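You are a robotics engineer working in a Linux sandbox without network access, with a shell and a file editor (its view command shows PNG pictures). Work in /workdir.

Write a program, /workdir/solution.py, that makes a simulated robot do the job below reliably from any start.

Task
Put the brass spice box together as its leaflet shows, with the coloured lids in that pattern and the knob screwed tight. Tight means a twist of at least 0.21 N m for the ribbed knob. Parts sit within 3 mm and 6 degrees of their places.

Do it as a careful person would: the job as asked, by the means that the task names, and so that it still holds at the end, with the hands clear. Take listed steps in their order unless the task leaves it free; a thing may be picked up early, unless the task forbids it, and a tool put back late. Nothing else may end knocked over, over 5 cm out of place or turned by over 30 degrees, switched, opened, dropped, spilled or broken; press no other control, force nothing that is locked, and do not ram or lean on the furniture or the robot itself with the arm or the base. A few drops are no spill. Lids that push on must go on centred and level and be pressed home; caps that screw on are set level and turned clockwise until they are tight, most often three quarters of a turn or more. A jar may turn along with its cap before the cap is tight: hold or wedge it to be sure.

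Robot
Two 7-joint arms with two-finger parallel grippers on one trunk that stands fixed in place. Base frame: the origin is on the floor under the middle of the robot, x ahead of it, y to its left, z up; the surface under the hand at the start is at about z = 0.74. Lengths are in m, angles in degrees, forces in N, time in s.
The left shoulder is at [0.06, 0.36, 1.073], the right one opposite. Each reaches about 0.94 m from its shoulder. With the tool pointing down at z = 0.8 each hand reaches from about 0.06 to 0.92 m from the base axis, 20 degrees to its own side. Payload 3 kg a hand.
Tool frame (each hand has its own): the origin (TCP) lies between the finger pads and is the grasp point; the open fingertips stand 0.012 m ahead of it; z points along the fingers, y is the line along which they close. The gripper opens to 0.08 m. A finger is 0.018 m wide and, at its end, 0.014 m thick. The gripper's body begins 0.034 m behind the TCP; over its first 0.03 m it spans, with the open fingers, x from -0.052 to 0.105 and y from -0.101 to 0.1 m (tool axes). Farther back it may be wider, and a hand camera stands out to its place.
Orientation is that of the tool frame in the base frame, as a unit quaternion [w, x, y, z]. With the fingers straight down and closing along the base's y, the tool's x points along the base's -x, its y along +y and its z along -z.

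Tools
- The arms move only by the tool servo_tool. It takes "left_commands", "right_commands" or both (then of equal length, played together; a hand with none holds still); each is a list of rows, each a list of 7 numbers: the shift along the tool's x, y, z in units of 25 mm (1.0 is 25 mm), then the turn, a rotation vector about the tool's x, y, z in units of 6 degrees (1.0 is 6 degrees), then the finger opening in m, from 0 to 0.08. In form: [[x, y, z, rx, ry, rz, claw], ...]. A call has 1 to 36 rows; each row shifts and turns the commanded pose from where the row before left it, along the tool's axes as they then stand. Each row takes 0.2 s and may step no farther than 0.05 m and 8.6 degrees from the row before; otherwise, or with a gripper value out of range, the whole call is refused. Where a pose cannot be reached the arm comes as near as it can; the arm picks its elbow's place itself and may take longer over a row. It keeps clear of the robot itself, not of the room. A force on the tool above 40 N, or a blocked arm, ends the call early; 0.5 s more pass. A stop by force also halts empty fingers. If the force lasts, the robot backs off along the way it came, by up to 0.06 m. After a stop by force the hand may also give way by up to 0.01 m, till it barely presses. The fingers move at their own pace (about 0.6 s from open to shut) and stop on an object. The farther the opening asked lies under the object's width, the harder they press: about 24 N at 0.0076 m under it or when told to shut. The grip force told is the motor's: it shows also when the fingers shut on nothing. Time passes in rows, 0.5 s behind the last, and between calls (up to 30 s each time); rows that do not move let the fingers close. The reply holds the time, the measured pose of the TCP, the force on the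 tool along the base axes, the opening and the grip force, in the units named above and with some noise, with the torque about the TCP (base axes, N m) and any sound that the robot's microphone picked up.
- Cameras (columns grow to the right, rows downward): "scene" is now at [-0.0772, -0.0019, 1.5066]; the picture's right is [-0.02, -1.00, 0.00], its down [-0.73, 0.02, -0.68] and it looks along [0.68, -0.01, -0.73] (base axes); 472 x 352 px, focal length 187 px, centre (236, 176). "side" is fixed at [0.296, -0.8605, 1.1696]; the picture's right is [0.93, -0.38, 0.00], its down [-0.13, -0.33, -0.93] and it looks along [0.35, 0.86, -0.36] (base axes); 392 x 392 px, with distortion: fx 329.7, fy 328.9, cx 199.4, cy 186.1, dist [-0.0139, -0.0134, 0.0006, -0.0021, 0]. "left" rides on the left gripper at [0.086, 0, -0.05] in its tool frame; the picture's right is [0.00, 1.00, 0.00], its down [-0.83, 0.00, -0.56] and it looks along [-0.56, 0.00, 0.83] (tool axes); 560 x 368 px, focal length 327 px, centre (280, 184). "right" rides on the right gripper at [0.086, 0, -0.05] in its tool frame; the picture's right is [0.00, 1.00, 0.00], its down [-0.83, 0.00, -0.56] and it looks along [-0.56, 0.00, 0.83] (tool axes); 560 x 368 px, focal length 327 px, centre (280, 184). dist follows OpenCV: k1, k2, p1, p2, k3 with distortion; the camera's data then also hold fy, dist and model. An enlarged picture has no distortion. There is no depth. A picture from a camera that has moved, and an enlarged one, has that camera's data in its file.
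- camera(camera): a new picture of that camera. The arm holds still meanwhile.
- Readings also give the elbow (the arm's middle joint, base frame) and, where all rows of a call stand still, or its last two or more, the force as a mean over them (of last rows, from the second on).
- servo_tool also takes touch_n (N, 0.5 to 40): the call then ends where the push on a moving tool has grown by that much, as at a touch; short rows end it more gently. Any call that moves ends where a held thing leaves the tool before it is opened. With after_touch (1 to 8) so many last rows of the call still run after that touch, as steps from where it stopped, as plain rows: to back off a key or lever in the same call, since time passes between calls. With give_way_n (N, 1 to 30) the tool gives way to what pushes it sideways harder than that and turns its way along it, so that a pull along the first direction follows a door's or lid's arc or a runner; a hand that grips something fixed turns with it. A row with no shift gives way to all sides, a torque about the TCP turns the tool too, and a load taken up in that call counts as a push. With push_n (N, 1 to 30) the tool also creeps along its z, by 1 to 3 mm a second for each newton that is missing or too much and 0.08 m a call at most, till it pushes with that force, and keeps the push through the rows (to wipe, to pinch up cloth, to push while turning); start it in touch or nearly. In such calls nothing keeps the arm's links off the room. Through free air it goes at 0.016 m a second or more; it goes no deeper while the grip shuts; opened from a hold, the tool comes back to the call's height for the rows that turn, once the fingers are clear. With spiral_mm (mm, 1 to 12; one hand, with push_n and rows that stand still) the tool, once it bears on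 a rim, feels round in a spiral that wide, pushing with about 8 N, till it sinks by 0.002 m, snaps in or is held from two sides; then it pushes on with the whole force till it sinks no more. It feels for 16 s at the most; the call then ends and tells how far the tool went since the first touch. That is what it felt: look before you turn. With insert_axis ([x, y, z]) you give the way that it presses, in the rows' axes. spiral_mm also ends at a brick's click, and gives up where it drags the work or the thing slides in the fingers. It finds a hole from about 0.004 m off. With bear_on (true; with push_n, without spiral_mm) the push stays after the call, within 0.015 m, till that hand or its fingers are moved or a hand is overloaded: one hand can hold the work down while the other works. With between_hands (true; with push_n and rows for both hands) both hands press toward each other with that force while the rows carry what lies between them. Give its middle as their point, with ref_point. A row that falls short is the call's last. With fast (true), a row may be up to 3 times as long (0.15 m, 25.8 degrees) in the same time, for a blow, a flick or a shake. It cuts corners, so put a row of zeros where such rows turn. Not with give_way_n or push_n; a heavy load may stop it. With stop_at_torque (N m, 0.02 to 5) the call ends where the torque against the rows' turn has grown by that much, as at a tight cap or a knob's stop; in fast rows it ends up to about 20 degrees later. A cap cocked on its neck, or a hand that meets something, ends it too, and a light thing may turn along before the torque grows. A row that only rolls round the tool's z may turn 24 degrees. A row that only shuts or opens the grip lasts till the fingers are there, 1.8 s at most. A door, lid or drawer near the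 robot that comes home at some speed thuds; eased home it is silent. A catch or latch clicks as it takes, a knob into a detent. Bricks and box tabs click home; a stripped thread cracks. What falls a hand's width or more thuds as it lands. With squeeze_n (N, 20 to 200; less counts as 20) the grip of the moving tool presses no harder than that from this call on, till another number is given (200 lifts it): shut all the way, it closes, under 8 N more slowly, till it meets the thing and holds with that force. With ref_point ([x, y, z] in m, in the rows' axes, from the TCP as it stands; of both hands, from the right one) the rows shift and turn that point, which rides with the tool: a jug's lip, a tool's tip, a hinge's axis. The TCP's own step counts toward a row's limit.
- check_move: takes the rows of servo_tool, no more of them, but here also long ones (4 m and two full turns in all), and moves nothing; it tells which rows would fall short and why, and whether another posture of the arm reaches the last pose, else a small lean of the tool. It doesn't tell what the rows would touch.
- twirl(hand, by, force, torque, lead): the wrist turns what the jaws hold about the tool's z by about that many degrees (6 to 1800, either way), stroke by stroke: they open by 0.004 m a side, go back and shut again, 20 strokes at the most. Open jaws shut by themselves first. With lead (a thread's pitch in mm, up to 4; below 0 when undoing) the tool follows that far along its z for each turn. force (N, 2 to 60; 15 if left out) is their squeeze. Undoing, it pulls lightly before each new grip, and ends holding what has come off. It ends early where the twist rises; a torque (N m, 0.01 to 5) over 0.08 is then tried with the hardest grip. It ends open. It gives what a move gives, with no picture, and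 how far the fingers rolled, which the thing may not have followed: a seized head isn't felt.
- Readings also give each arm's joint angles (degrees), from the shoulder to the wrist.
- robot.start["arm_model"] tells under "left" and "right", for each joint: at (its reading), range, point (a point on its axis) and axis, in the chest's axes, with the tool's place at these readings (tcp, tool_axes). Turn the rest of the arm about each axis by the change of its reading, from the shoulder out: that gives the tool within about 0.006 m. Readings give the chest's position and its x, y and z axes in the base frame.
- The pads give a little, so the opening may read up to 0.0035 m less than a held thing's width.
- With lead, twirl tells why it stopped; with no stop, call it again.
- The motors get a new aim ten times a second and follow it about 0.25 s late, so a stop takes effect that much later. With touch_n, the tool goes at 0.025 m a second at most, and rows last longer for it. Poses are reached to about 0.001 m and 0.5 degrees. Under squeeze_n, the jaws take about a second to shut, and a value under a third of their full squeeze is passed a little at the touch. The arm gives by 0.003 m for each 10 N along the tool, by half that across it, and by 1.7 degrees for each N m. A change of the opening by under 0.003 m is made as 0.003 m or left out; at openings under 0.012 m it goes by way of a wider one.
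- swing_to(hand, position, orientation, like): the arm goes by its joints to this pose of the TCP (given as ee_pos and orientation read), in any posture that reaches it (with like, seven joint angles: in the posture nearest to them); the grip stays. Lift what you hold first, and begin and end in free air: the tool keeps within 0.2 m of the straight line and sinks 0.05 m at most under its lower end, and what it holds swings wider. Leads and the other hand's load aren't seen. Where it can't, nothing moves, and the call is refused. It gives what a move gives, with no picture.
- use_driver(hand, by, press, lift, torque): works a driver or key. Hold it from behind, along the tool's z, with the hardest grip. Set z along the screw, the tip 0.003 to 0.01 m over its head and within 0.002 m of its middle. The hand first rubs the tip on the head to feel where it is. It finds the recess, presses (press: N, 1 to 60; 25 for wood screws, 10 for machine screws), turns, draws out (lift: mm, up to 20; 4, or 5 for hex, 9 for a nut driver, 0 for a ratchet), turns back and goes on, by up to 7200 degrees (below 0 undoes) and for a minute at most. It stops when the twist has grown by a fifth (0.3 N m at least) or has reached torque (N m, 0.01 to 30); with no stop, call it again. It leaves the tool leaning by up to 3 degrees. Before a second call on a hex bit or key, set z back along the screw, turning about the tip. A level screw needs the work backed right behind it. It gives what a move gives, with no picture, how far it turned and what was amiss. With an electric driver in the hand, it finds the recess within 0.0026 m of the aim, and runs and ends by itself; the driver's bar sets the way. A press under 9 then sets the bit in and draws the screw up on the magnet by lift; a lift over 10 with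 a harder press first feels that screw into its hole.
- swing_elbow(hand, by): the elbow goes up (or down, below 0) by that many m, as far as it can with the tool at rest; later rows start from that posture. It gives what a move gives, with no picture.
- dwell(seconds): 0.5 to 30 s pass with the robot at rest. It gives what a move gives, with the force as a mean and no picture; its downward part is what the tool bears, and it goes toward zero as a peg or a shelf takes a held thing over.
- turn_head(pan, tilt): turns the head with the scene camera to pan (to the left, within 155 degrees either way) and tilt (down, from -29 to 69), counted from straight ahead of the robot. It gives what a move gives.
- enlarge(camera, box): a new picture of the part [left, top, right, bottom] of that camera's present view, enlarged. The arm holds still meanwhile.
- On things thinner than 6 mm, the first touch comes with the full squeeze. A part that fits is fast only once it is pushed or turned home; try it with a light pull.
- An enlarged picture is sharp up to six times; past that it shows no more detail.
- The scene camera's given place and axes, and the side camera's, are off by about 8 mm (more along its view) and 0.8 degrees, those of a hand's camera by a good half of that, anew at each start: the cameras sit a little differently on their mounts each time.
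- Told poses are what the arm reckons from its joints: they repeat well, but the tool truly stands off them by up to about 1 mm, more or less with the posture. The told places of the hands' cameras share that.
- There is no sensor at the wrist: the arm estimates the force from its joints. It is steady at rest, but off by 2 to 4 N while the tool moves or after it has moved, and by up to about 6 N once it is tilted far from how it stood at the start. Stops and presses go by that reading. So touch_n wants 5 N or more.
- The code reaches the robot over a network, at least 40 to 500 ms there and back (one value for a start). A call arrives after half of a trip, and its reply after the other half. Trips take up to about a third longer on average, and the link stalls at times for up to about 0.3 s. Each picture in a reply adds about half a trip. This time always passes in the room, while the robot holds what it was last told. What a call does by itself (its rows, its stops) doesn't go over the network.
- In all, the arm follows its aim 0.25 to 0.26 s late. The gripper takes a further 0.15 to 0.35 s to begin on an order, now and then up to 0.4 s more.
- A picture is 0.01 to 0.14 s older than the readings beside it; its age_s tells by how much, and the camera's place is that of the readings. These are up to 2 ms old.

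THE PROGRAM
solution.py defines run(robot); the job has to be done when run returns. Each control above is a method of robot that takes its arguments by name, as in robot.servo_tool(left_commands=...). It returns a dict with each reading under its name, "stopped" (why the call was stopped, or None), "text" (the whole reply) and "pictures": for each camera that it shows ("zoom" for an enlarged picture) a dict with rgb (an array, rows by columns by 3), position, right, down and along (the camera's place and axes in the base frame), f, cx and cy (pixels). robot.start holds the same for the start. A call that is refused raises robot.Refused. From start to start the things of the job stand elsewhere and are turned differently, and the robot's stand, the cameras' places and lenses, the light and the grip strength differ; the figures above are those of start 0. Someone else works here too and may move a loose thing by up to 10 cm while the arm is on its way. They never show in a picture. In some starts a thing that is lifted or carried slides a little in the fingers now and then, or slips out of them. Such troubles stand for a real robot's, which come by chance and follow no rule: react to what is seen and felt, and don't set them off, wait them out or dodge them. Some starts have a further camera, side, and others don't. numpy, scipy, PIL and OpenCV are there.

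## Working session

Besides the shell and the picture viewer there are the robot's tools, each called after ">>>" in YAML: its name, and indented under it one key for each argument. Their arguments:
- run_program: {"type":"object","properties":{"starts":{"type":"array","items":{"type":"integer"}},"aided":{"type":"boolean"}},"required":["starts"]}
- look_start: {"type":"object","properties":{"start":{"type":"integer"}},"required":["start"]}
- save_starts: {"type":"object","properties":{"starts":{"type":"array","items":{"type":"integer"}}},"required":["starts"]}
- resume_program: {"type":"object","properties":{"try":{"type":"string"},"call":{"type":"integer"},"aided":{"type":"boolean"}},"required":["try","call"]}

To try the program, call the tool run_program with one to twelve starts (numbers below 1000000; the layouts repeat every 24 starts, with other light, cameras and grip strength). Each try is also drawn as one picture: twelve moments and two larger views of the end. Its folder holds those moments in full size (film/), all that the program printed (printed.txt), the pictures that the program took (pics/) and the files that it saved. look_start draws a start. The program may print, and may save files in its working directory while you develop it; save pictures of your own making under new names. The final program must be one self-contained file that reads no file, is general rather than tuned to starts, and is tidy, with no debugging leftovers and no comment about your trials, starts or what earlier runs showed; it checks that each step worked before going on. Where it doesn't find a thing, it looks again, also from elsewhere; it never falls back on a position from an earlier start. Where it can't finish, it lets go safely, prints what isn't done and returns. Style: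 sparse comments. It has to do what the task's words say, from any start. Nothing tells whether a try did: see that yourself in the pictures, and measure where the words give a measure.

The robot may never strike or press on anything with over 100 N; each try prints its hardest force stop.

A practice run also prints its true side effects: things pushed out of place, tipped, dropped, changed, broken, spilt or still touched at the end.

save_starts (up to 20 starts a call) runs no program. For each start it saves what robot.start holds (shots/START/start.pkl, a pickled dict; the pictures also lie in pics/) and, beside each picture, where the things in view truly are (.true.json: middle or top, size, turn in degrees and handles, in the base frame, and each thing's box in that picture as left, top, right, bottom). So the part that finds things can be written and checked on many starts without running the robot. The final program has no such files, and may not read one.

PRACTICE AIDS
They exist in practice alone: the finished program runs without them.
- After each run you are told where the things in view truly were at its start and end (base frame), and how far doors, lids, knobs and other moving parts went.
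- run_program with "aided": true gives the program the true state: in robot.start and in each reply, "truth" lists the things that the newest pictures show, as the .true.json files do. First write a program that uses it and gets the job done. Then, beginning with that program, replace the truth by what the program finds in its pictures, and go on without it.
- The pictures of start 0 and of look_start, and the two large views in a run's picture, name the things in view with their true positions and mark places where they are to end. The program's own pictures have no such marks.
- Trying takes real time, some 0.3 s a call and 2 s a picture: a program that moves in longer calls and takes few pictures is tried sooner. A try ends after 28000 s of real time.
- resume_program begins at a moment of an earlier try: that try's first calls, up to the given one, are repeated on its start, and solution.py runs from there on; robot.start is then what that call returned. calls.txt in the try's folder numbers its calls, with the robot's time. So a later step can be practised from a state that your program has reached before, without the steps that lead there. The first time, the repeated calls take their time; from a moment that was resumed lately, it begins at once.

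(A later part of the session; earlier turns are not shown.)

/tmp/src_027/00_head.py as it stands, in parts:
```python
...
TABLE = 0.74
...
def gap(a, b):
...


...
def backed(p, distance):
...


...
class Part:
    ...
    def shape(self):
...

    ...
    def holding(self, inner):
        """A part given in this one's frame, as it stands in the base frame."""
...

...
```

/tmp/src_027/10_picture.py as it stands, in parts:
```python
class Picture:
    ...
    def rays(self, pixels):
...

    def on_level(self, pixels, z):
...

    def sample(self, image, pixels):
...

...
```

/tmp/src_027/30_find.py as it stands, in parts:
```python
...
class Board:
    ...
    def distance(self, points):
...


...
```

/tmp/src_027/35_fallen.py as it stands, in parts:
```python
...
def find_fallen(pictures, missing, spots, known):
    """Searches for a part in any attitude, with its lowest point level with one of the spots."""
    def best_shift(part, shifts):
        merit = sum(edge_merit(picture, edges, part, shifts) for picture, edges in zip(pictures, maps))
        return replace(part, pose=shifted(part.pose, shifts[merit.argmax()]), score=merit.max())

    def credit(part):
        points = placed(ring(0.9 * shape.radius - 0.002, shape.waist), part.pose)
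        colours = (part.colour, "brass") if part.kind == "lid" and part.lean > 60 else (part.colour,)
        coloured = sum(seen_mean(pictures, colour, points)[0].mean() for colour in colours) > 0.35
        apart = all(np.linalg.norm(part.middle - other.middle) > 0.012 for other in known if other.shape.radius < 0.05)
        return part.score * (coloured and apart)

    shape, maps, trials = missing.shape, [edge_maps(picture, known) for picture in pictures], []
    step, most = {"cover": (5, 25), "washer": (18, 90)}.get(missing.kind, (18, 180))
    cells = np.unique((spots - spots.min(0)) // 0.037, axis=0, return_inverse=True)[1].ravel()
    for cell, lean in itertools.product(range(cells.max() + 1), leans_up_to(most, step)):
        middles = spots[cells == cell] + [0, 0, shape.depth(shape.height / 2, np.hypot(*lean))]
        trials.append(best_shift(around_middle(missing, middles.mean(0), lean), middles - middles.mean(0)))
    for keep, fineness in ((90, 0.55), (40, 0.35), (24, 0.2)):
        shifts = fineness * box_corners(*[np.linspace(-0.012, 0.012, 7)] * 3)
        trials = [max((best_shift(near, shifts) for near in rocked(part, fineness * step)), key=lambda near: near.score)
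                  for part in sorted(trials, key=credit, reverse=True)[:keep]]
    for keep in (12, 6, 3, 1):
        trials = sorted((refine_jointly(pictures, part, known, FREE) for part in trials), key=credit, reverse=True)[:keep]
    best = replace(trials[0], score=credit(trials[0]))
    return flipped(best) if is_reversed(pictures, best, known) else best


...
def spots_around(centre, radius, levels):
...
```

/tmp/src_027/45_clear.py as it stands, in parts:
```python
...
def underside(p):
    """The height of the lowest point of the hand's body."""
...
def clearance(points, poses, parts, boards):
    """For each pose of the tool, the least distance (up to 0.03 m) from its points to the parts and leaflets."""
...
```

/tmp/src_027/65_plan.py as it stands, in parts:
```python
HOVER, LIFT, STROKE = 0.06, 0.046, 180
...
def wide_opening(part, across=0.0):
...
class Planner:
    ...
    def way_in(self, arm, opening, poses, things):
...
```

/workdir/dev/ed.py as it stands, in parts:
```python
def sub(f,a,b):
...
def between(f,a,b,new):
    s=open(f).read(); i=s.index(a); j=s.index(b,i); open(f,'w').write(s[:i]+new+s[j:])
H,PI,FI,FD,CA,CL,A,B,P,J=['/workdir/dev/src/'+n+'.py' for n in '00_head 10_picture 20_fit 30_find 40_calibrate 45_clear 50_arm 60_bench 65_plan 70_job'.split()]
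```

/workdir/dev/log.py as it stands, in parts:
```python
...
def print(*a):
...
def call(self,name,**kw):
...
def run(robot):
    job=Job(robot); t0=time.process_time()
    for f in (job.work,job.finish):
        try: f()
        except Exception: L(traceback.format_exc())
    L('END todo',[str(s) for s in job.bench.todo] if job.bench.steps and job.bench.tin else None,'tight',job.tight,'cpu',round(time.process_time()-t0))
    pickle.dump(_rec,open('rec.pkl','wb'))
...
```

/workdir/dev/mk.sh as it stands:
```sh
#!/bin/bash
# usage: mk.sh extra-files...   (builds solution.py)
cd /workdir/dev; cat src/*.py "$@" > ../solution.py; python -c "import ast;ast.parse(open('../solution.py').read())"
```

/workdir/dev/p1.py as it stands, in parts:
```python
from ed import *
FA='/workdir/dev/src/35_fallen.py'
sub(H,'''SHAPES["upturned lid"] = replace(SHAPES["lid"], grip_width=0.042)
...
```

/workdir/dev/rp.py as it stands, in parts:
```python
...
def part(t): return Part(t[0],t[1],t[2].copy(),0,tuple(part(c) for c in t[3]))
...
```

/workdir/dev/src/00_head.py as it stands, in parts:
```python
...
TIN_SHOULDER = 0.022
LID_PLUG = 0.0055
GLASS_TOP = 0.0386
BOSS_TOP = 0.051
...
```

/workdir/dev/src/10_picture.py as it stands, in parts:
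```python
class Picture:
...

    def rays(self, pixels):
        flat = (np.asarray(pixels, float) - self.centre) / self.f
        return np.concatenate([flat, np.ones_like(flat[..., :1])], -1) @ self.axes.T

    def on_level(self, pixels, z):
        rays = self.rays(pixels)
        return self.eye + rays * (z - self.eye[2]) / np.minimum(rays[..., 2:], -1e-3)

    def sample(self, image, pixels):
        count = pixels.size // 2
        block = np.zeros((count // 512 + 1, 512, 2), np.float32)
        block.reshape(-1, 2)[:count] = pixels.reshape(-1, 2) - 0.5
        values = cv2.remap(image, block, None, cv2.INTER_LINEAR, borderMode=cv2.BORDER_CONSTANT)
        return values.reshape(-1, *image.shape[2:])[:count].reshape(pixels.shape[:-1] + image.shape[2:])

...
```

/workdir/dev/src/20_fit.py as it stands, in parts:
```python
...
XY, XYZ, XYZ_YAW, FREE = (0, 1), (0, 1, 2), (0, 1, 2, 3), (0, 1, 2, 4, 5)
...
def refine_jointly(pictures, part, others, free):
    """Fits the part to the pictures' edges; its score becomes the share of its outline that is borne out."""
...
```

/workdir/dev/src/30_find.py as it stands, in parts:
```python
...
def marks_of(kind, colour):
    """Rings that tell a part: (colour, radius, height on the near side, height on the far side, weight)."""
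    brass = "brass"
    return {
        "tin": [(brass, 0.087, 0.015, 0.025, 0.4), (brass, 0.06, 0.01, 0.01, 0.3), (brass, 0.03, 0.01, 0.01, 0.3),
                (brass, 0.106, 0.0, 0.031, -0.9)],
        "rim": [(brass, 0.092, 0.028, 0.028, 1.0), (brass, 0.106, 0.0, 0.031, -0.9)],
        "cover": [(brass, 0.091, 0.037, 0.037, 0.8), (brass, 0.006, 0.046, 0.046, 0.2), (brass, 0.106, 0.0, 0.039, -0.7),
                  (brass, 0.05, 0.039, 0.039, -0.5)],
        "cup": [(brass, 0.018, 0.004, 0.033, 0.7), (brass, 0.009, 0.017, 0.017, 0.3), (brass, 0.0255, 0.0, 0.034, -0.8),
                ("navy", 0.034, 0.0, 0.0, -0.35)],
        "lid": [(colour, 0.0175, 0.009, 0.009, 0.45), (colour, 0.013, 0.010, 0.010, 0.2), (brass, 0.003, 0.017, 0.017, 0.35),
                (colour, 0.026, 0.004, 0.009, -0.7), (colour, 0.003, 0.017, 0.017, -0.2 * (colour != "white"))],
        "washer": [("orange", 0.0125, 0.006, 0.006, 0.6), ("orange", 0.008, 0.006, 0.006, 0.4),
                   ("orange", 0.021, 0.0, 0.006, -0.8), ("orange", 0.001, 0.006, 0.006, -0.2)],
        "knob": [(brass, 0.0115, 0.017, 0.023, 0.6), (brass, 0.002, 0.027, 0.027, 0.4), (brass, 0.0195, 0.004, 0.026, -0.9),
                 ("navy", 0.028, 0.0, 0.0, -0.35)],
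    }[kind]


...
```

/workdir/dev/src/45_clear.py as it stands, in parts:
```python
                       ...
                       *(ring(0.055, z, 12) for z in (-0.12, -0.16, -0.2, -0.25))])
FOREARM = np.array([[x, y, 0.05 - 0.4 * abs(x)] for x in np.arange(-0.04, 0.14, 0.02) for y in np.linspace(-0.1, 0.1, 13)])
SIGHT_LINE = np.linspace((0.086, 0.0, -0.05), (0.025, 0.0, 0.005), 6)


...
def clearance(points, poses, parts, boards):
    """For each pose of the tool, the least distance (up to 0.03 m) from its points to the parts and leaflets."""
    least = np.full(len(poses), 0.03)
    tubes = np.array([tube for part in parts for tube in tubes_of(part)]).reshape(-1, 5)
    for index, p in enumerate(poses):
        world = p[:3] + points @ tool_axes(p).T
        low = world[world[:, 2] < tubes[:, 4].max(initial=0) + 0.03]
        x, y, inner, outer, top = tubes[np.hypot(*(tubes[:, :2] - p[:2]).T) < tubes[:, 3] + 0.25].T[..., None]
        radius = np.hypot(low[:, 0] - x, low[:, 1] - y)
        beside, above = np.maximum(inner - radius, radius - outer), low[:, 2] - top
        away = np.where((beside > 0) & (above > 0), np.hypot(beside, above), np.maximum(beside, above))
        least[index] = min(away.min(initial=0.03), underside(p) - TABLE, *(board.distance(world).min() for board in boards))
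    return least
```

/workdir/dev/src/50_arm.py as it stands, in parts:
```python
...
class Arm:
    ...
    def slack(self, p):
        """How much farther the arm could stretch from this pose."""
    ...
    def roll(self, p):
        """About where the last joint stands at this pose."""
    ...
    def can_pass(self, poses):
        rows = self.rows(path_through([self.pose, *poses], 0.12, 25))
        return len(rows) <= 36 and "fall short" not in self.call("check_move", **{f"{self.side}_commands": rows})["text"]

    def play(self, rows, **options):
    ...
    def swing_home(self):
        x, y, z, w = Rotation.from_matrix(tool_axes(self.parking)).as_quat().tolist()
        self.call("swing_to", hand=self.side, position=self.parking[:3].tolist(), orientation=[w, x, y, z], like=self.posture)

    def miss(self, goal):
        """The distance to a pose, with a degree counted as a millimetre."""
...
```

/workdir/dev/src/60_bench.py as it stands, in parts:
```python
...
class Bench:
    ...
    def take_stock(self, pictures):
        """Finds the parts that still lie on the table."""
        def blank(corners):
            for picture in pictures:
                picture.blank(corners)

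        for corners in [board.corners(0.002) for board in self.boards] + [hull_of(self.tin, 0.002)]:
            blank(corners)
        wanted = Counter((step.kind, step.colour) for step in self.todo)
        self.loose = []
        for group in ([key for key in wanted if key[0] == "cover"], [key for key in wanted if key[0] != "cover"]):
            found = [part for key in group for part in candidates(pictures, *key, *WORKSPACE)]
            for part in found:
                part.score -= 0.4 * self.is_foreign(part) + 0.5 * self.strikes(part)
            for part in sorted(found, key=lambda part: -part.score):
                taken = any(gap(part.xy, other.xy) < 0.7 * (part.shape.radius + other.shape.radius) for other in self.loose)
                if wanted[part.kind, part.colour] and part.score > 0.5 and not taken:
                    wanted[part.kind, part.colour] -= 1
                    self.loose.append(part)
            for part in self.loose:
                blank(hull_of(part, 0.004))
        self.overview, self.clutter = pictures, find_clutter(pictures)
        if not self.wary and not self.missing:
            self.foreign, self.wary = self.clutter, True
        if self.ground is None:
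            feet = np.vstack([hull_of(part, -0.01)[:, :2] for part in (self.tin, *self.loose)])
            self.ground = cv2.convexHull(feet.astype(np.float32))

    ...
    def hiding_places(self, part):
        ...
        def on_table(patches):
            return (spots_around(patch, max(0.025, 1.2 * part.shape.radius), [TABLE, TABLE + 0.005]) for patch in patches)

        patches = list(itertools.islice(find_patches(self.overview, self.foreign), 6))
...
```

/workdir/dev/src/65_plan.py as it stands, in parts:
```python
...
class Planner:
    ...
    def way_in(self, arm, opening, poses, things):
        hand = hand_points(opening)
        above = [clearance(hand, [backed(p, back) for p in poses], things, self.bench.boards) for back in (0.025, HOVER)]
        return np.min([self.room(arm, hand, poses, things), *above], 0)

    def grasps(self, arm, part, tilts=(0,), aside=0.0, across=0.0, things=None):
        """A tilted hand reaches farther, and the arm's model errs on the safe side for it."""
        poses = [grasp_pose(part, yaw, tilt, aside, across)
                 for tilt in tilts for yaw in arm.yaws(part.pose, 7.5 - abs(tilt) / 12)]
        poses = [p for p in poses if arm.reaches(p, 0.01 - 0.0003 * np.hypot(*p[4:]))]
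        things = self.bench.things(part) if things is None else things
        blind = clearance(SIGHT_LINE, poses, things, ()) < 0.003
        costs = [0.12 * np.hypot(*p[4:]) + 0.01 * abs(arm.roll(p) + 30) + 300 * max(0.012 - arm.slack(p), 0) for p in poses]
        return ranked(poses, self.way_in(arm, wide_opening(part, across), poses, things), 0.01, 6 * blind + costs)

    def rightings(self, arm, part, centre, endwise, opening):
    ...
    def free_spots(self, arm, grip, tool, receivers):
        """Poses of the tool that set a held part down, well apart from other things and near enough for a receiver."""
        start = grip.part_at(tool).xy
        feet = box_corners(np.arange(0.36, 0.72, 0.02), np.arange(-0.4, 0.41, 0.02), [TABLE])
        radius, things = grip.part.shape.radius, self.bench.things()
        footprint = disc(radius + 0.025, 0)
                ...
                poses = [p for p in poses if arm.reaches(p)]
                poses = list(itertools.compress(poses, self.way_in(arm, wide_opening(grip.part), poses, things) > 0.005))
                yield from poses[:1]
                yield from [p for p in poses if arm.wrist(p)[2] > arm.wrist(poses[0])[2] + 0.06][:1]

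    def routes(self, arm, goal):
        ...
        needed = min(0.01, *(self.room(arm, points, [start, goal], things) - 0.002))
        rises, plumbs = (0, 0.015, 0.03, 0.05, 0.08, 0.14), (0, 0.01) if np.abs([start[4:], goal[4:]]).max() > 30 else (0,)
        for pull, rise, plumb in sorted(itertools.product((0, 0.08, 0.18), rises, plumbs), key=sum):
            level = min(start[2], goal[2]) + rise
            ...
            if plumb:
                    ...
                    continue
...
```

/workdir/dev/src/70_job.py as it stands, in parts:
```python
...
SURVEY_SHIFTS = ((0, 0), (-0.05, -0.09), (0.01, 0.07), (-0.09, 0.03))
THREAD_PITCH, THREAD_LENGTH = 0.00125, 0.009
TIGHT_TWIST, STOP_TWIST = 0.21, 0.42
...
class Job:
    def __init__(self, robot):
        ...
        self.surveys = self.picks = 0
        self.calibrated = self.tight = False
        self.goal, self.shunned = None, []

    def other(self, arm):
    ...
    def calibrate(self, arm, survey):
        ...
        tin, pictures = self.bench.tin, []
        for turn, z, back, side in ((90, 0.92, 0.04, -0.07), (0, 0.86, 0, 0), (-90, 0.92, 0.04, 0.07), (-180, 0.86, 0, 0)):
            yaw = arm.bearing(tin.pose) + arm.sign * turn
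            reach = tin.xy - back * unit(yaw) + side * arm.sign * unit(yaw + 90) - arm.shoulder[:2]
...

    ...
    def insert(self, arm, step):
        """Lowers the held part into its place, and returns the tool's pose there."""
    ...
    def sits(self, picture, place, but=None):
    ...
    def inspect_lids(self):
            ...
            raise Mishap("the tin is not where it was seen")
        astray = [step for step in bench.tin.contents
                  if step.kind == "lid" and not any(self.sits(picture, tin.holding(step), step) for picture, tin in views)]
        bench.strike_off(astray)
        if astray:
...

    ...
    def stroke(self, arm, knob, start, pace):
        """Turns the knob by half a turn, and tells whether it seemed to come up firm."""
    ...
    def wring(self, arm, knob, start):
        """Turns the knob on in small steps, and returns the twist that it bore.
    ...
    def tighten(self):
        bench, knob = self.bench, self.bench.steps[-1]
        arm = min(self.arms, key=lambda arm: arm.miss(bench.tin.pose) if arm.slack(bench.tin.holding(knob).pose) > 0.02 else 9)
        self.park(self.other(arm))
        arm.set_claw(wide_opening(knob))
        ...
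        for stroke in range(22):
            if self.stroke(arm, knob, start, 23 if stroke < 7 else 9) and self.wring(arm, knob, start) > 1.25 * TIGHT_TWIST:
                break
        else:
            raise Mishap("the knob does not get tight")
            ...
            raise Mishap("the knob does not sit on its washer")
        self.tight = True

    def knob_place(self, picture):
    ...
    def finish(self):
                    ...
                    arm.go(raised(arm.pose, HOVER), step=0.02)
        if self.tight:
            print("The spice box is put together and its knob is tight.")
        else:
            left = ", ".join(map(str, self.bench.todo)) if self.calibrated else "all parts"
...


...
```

```bash
cd /workdir/dev; cat > /tmp/p.py <<'E'
import sys; sys.path.insert(0,'/workdir/dev')
from ed import *
FA='/workdir/dev/src/35_fallen.py'
sub(H,'LID_PLUG = 0.0055\n','')
between(PI,'    def on_level(','    def sample(','')
between(PI,'    def rays(','    def sample(','')
between(FD,'        "cover": [(brass, 0.091','        "washer":','''        "cover": [(brass, 0.091, 0.037, 0.037, 0.8), (brass, 0.006, 0.046, 0.046, 0.2),
                  (brass, 0.106, 0.0, 0.039, -0.7), (brass, 0.05, 0.039, 0.039, -0.5)],
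        "cup": [(brass, 0.018, 0.004, 0.033, 0.7), (brass, 0.009, 0.017, 0.017, 0.3),
                (brass, 0.0255, 0.0, 0.034, -0.8), ("navy", 0.034, 0.0, 0.0, -0.35)],
        "lid": [(colour, 0.0175, 0.009, 0.009, 0.45), (colour, 0.013, 0.010, 0.010, 0.2),
                (brass, 0.003, 0.017, 0.017, 0.35), (colour, 0.026, 0.004, 0.009, -0.7),
                (colour, 0.003, 0.017, 0.017, -0.2 * (colour != "white"))],
''')
between(FD,'        "knob": [(brass, 0.0115','    }[kind]','''        "knob": [(brass, 0.0115, 0.017, 0.023, 0.6), (brass, 0.002, 0.027, 0.027, 0.4),
                 (brass, 0.0195, 0.004, 0.026, -0.9), ("navy", 0.028, 0.0, 0.0, -0.35)],
''')
sub(FA,'''        trials = sorted((refine_jointly(pictures, part, known, FREE) for part in trials), key=credit, reverse=True)[:keep]
''','''        trials = [refine_jointly(pictures, part, known, FREE) for part in trials]
        trials = sorted(trials, key=credit, reverse=True)[:keep]
''')
sub(CL,'''FOREARM = np.array([[x, y, 0.05 - 0.4 * abs(x)] for x in np.arange(-0.04, 0.14, 0.02) for y in np.linspace(-0.1, 0.1, 13)])
''','''FOREARM = np.array([[x, y, 0.05 - 0.4 * abs(x)]
                    for x in np.arange(-0.04, 0.14, 0.02) for y in np.linspace(-0.1, 0.1, 13)])
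''')
sub(CL,'''        least[index] = min(away.min(initial=0.03), underside(p) - TABLE, *(board.distance(world).min() for board in boards))
''','''        to_boards = [board.distance(world).min() for board in boards]
        least[index] = min(away.min(initial=0.03), underside(p) - TABLE, *to_boards)
''')
sub(A,'''        return len(rows) <= 36 and "fall short" not in self.call("check_move", **{f"{self.side}_commands": rows})["text"]
''','''        commands = {f"{self.side}_commands": rows}
        return len(rows) <= 36 and "fall short" not in self.call("check_move", **commands)["text"]
''')
sub(A,'''        self.call("swing_to", hand=self.side, position=self.parking[:3].tolist(), orientation=[w, x, y, z], like=self.posture)
''','''        self.call("swing_to", hand=self.side, position=self.parking[:3].tolist(), orientation=[w, x, y, z],
                  like=self.posture)
''')
sub(B,'''                taken = any(gap(part.xy, other.xy) < 0.7 * (part.shape.radius + other.shape.radius) for other in self.loose)
''','''                taken = any(gap(part.xy, other.xy) < 0.7 * (part.shape.radius + other.shape.radius)
                            for other in self.loose)
''')
sub(B,'''            return (spots_around(patch, max(0.025, 1.2 * part.shape.radius), [TABLE, TABLE + 0.005]) for patch in patches)
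''','''            radius = max(0.025, 1.2 * part.shape.radius)
            return (spots_around(patch, radius, [TABLE, TABLE + 0.005]) for patch in patches)
''')
sub(P,'''        above = [clearance(hand, [backed(p, back) for p in poses], things, self.bench.boards) for back in (0.025, HOVER)]
''','''        above = [clearance(hand, [backed(p, back) for p in poses], things, self.bench.boards)
                 for back in (0.025, HOVER)]
''')
sub(P,'''        costs = [0.12 * np.hypot(*p[4:]) + 0.01 * abs(arm.roll(p) + 30) + 300 * max(0.012 - arm.slack(p), 0) for p in poses]
''','''        costs = [0.12 * np.hypot(*p[4:]) + 0.01 * abs(arm.roll(p) + 30) + 300 * max(0.012 - arm.slack(p), 0)
                 for p in poses]
''')
sub(P,'''                poses = list(itertools.compress(poses, self.way_in(arm, wide_opening(grip.part), poses, things) > 0.005))
''','''                rooms = self.way_in(arm, wide_opening(grip.part), poses, things)
                poses = list(itertools.compress(poses, rooms > 0.005))
''')
sub(P,'''        rises, plumbs = (0, 0.015, 0.03, 0.05, 0.08, 0.14), (0, 0.01) if np.abs([start[4:], goal[4:]]).max() > 30 else (0,)
''','''        rises = (0, 0.015, 0.03, 0.05, 0.08, 0.14)
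        plumbs = (0, 0.01) if np.abs([start[4:], goal[4:]]).max() > 30 else (0,)
''')
sub(J,'''        for turn, z, back, side in ((90, 0.92, 0.04, -0.07), (0, 0.86, 0, 0), (-90, 0.92, 0.04, 0.07), (-180, 0.86, 0, 0)):
''','''        for turn, z, back, side in CALIBRATION_VIEWS:
''')
sub(J,'''THREAD_PITCH, THREAD''','''CALIBRATION_VIEWS = ((90, 0.92, 0.04, -0.07), (0, 0.86, 0, 0), (-90, 0.92, 0.04, 0.07), (-180, 0.86, 0, 0))
THREAD_PITCH, THREAD''')
sub(J,'''        astray = [step for step in bench.tin.contents
                  if step.kind == "lid" and not any(self.sits(picture, tin.holding(step), step) for picture, tin in views)]
''','''        lids = [step for step in bench.tin.contents if step.kind == "lid"]
        astray = [lid for lid in lids if not any(self.sits(picture, tin.holding(lid), lid) for picture, tin in views)]
''')
sub(J,'''        arm = min(self.arms, key=lambda arm: arm.miss(bench.tin.pose) if arm.slack(bench.tin.holding(knob).pose) > 0.02 else 9)
''','''        place = bench.tin.holding(knob).pose
        arm = min(self.arms, key=lambda arm: (arm.slack(place) < 0.02, arm.miss(bench.tin.pose)))
''')
sub(J,'''            if self.stroke(arm, knob, start, 23 if stroke < 7 else 9) and self.wring(arm, knob, start) > 1.25 * TIGHT_TWIST:
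                break
''','''            firm = self.stroke(arm, knob, start, 23 if stroke < 7 else 9)
            if firm and (twist := self.wring(arm, knob, start)) > 1.25 * TIGHT_TWIST:
                break
''')
sub(J,'''        self.tight = True
''','''        self.twist = twist
''')
sub(J,'''        self.calibrated = self.tight = False
        self.goal, self.shunned = None, []
''','''        self.calibrated = False
        self.twist = self.goal = None
        self.shunned = []
''')
sub(J,'''        if self.tight:
            print("The spice box is put together and its knob is tight.")
''','''        if self.twist:
            print(f"The spice box is put together, and its knob is tightened with {self.twist:.2f} N m.")
''')
sub('/workdir/dev/log.py',"job.tight","job.twist")
E
grep -n "\.rays(\|on_level" src/*.py; python /tmp/p.py && ./mk.sh && awk 'length>120{print FILENAME":"FNR": "length}' src/*.py; grep -n "rays" src/*.py; sed -n '/def stroke/,/def knob_place/p' src/70_job.py
```

```text
src/10_picture.py:31:    def on_level(self, pixels, z):
src/10_picture.py:32:        rays = self.rays(pixels)
src/20_fit.py:53:    rays = (eye - points) / np.linalg.norm(eye - points, axis=1, keepdims=True)
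src/20_fit.py:54:    x, y, z = np.moveaxis(points + np.arange(0.003, 0.03, 0.0015)[:, None, None] * rays, -1, 0)
    def stroke(self, arm, knob, start, pace):
        """Turns the knob by half a turn, and tells whether it seemed to come up firm."""
        arm.close_on(knob, squeeze_n=30)
        stopped = arm.twist(STROKE, pace, THREAD_PITCH * STROKE / 360, stop_at_torque=STOP_TWIST)
        loaded = arm.torque
        arm.set_claw(wide_opening(knob))
        firm = "torque" in (stopped or "") or loaded - arm.torque > TIGHT_TWIST
        arm.roll_back(start)
        return firm

    def wring(self, arm, knob, start):
        """Turns the knob on in small steps, and returns the twist that it bore.

        No stop is asked for, as the hand springs back from one and loosens the knob.
        """
        def torque_after(angle):
            arm.twist(angle, 4)
            return arm.torque

        arm.close_on(knob, squeeze_n=30)
        loads = [torque_after(3) for _ in range(22)]
        arm.twist(36, 4)
        arm.set_claw(wide_opening(knob))
        idle = np.mean([torque_after(0) for _ in range(4)])
        arm.roll_back(start)
        return np.convolve(loads, np.ones(3) / 3, "valid").max() - idle

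    def tighten(self):
        bench, knob = self.bench, self.bench.steps[-1]
        place = bench.tin.holding(knob).pose
        arm = min(self.arms, key=lambda arm: (arm.slack(place) < 0.02, arm.miss(bench.tin.pose)))
        self.park(self.other(arm))
        arm.set_claw(wide_opening(knob))
        grip = Grip(knob, raised(grasp_pose(knob, 0), 0.002))
        start = self.visit(arm, self.planner.fittings(arm, knob, grip), lambda p: (raised(p, HOVER), p))
        self.hold_cover(self.other(arm))
        start = grip.tool_for(self.knob_place(arm.look()).pose[:3], start[3])
        arm.settle(raised(start, 0.025))
        if arm.feel(start) > 0.003:
            raise Mishap("the fingers met something beside the knob")
        for stroke in range(22):
            firm = self.stroke(arm, knob, start, 23 if stroke < 7 else 9)
            if firm and (twist := self.wring(arm, knob, start)) > 1.25 * TIGHT_TWIST:
                break
        else:
            raise Mishap("the knob does not get tight")
        arm.go(raised(start, HOVER), step=0.02)
        picture = arm.look()
        if not self.sits(picture, self.knob_place(picture), knob):
            raise Mishap("the knob does not sit on its washer")
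        self.twist = twist

    def knob_place(self, picture):
```

```bash
cd /workdir/dev; ./mk.sh; cp -r src /tmp/src_031; cp ../solution.py /tmp/sol_031.py; tail -12 ../solution.py
```

```text
            print(f"The spice box is put together, and its knob is tightened with {self.twist:.2f} N m.")
        else:
            left = ", ".join(map(str, self.bench.todo)) if self.calibrated else "all parts"
            print(f"Not done: {'fitting ' + left + '; ' if left else ''}tightening the knob.")


def run(robot):
    job = Job(robot)
    try:
        job.work()
    finally:
        job.finish()
```

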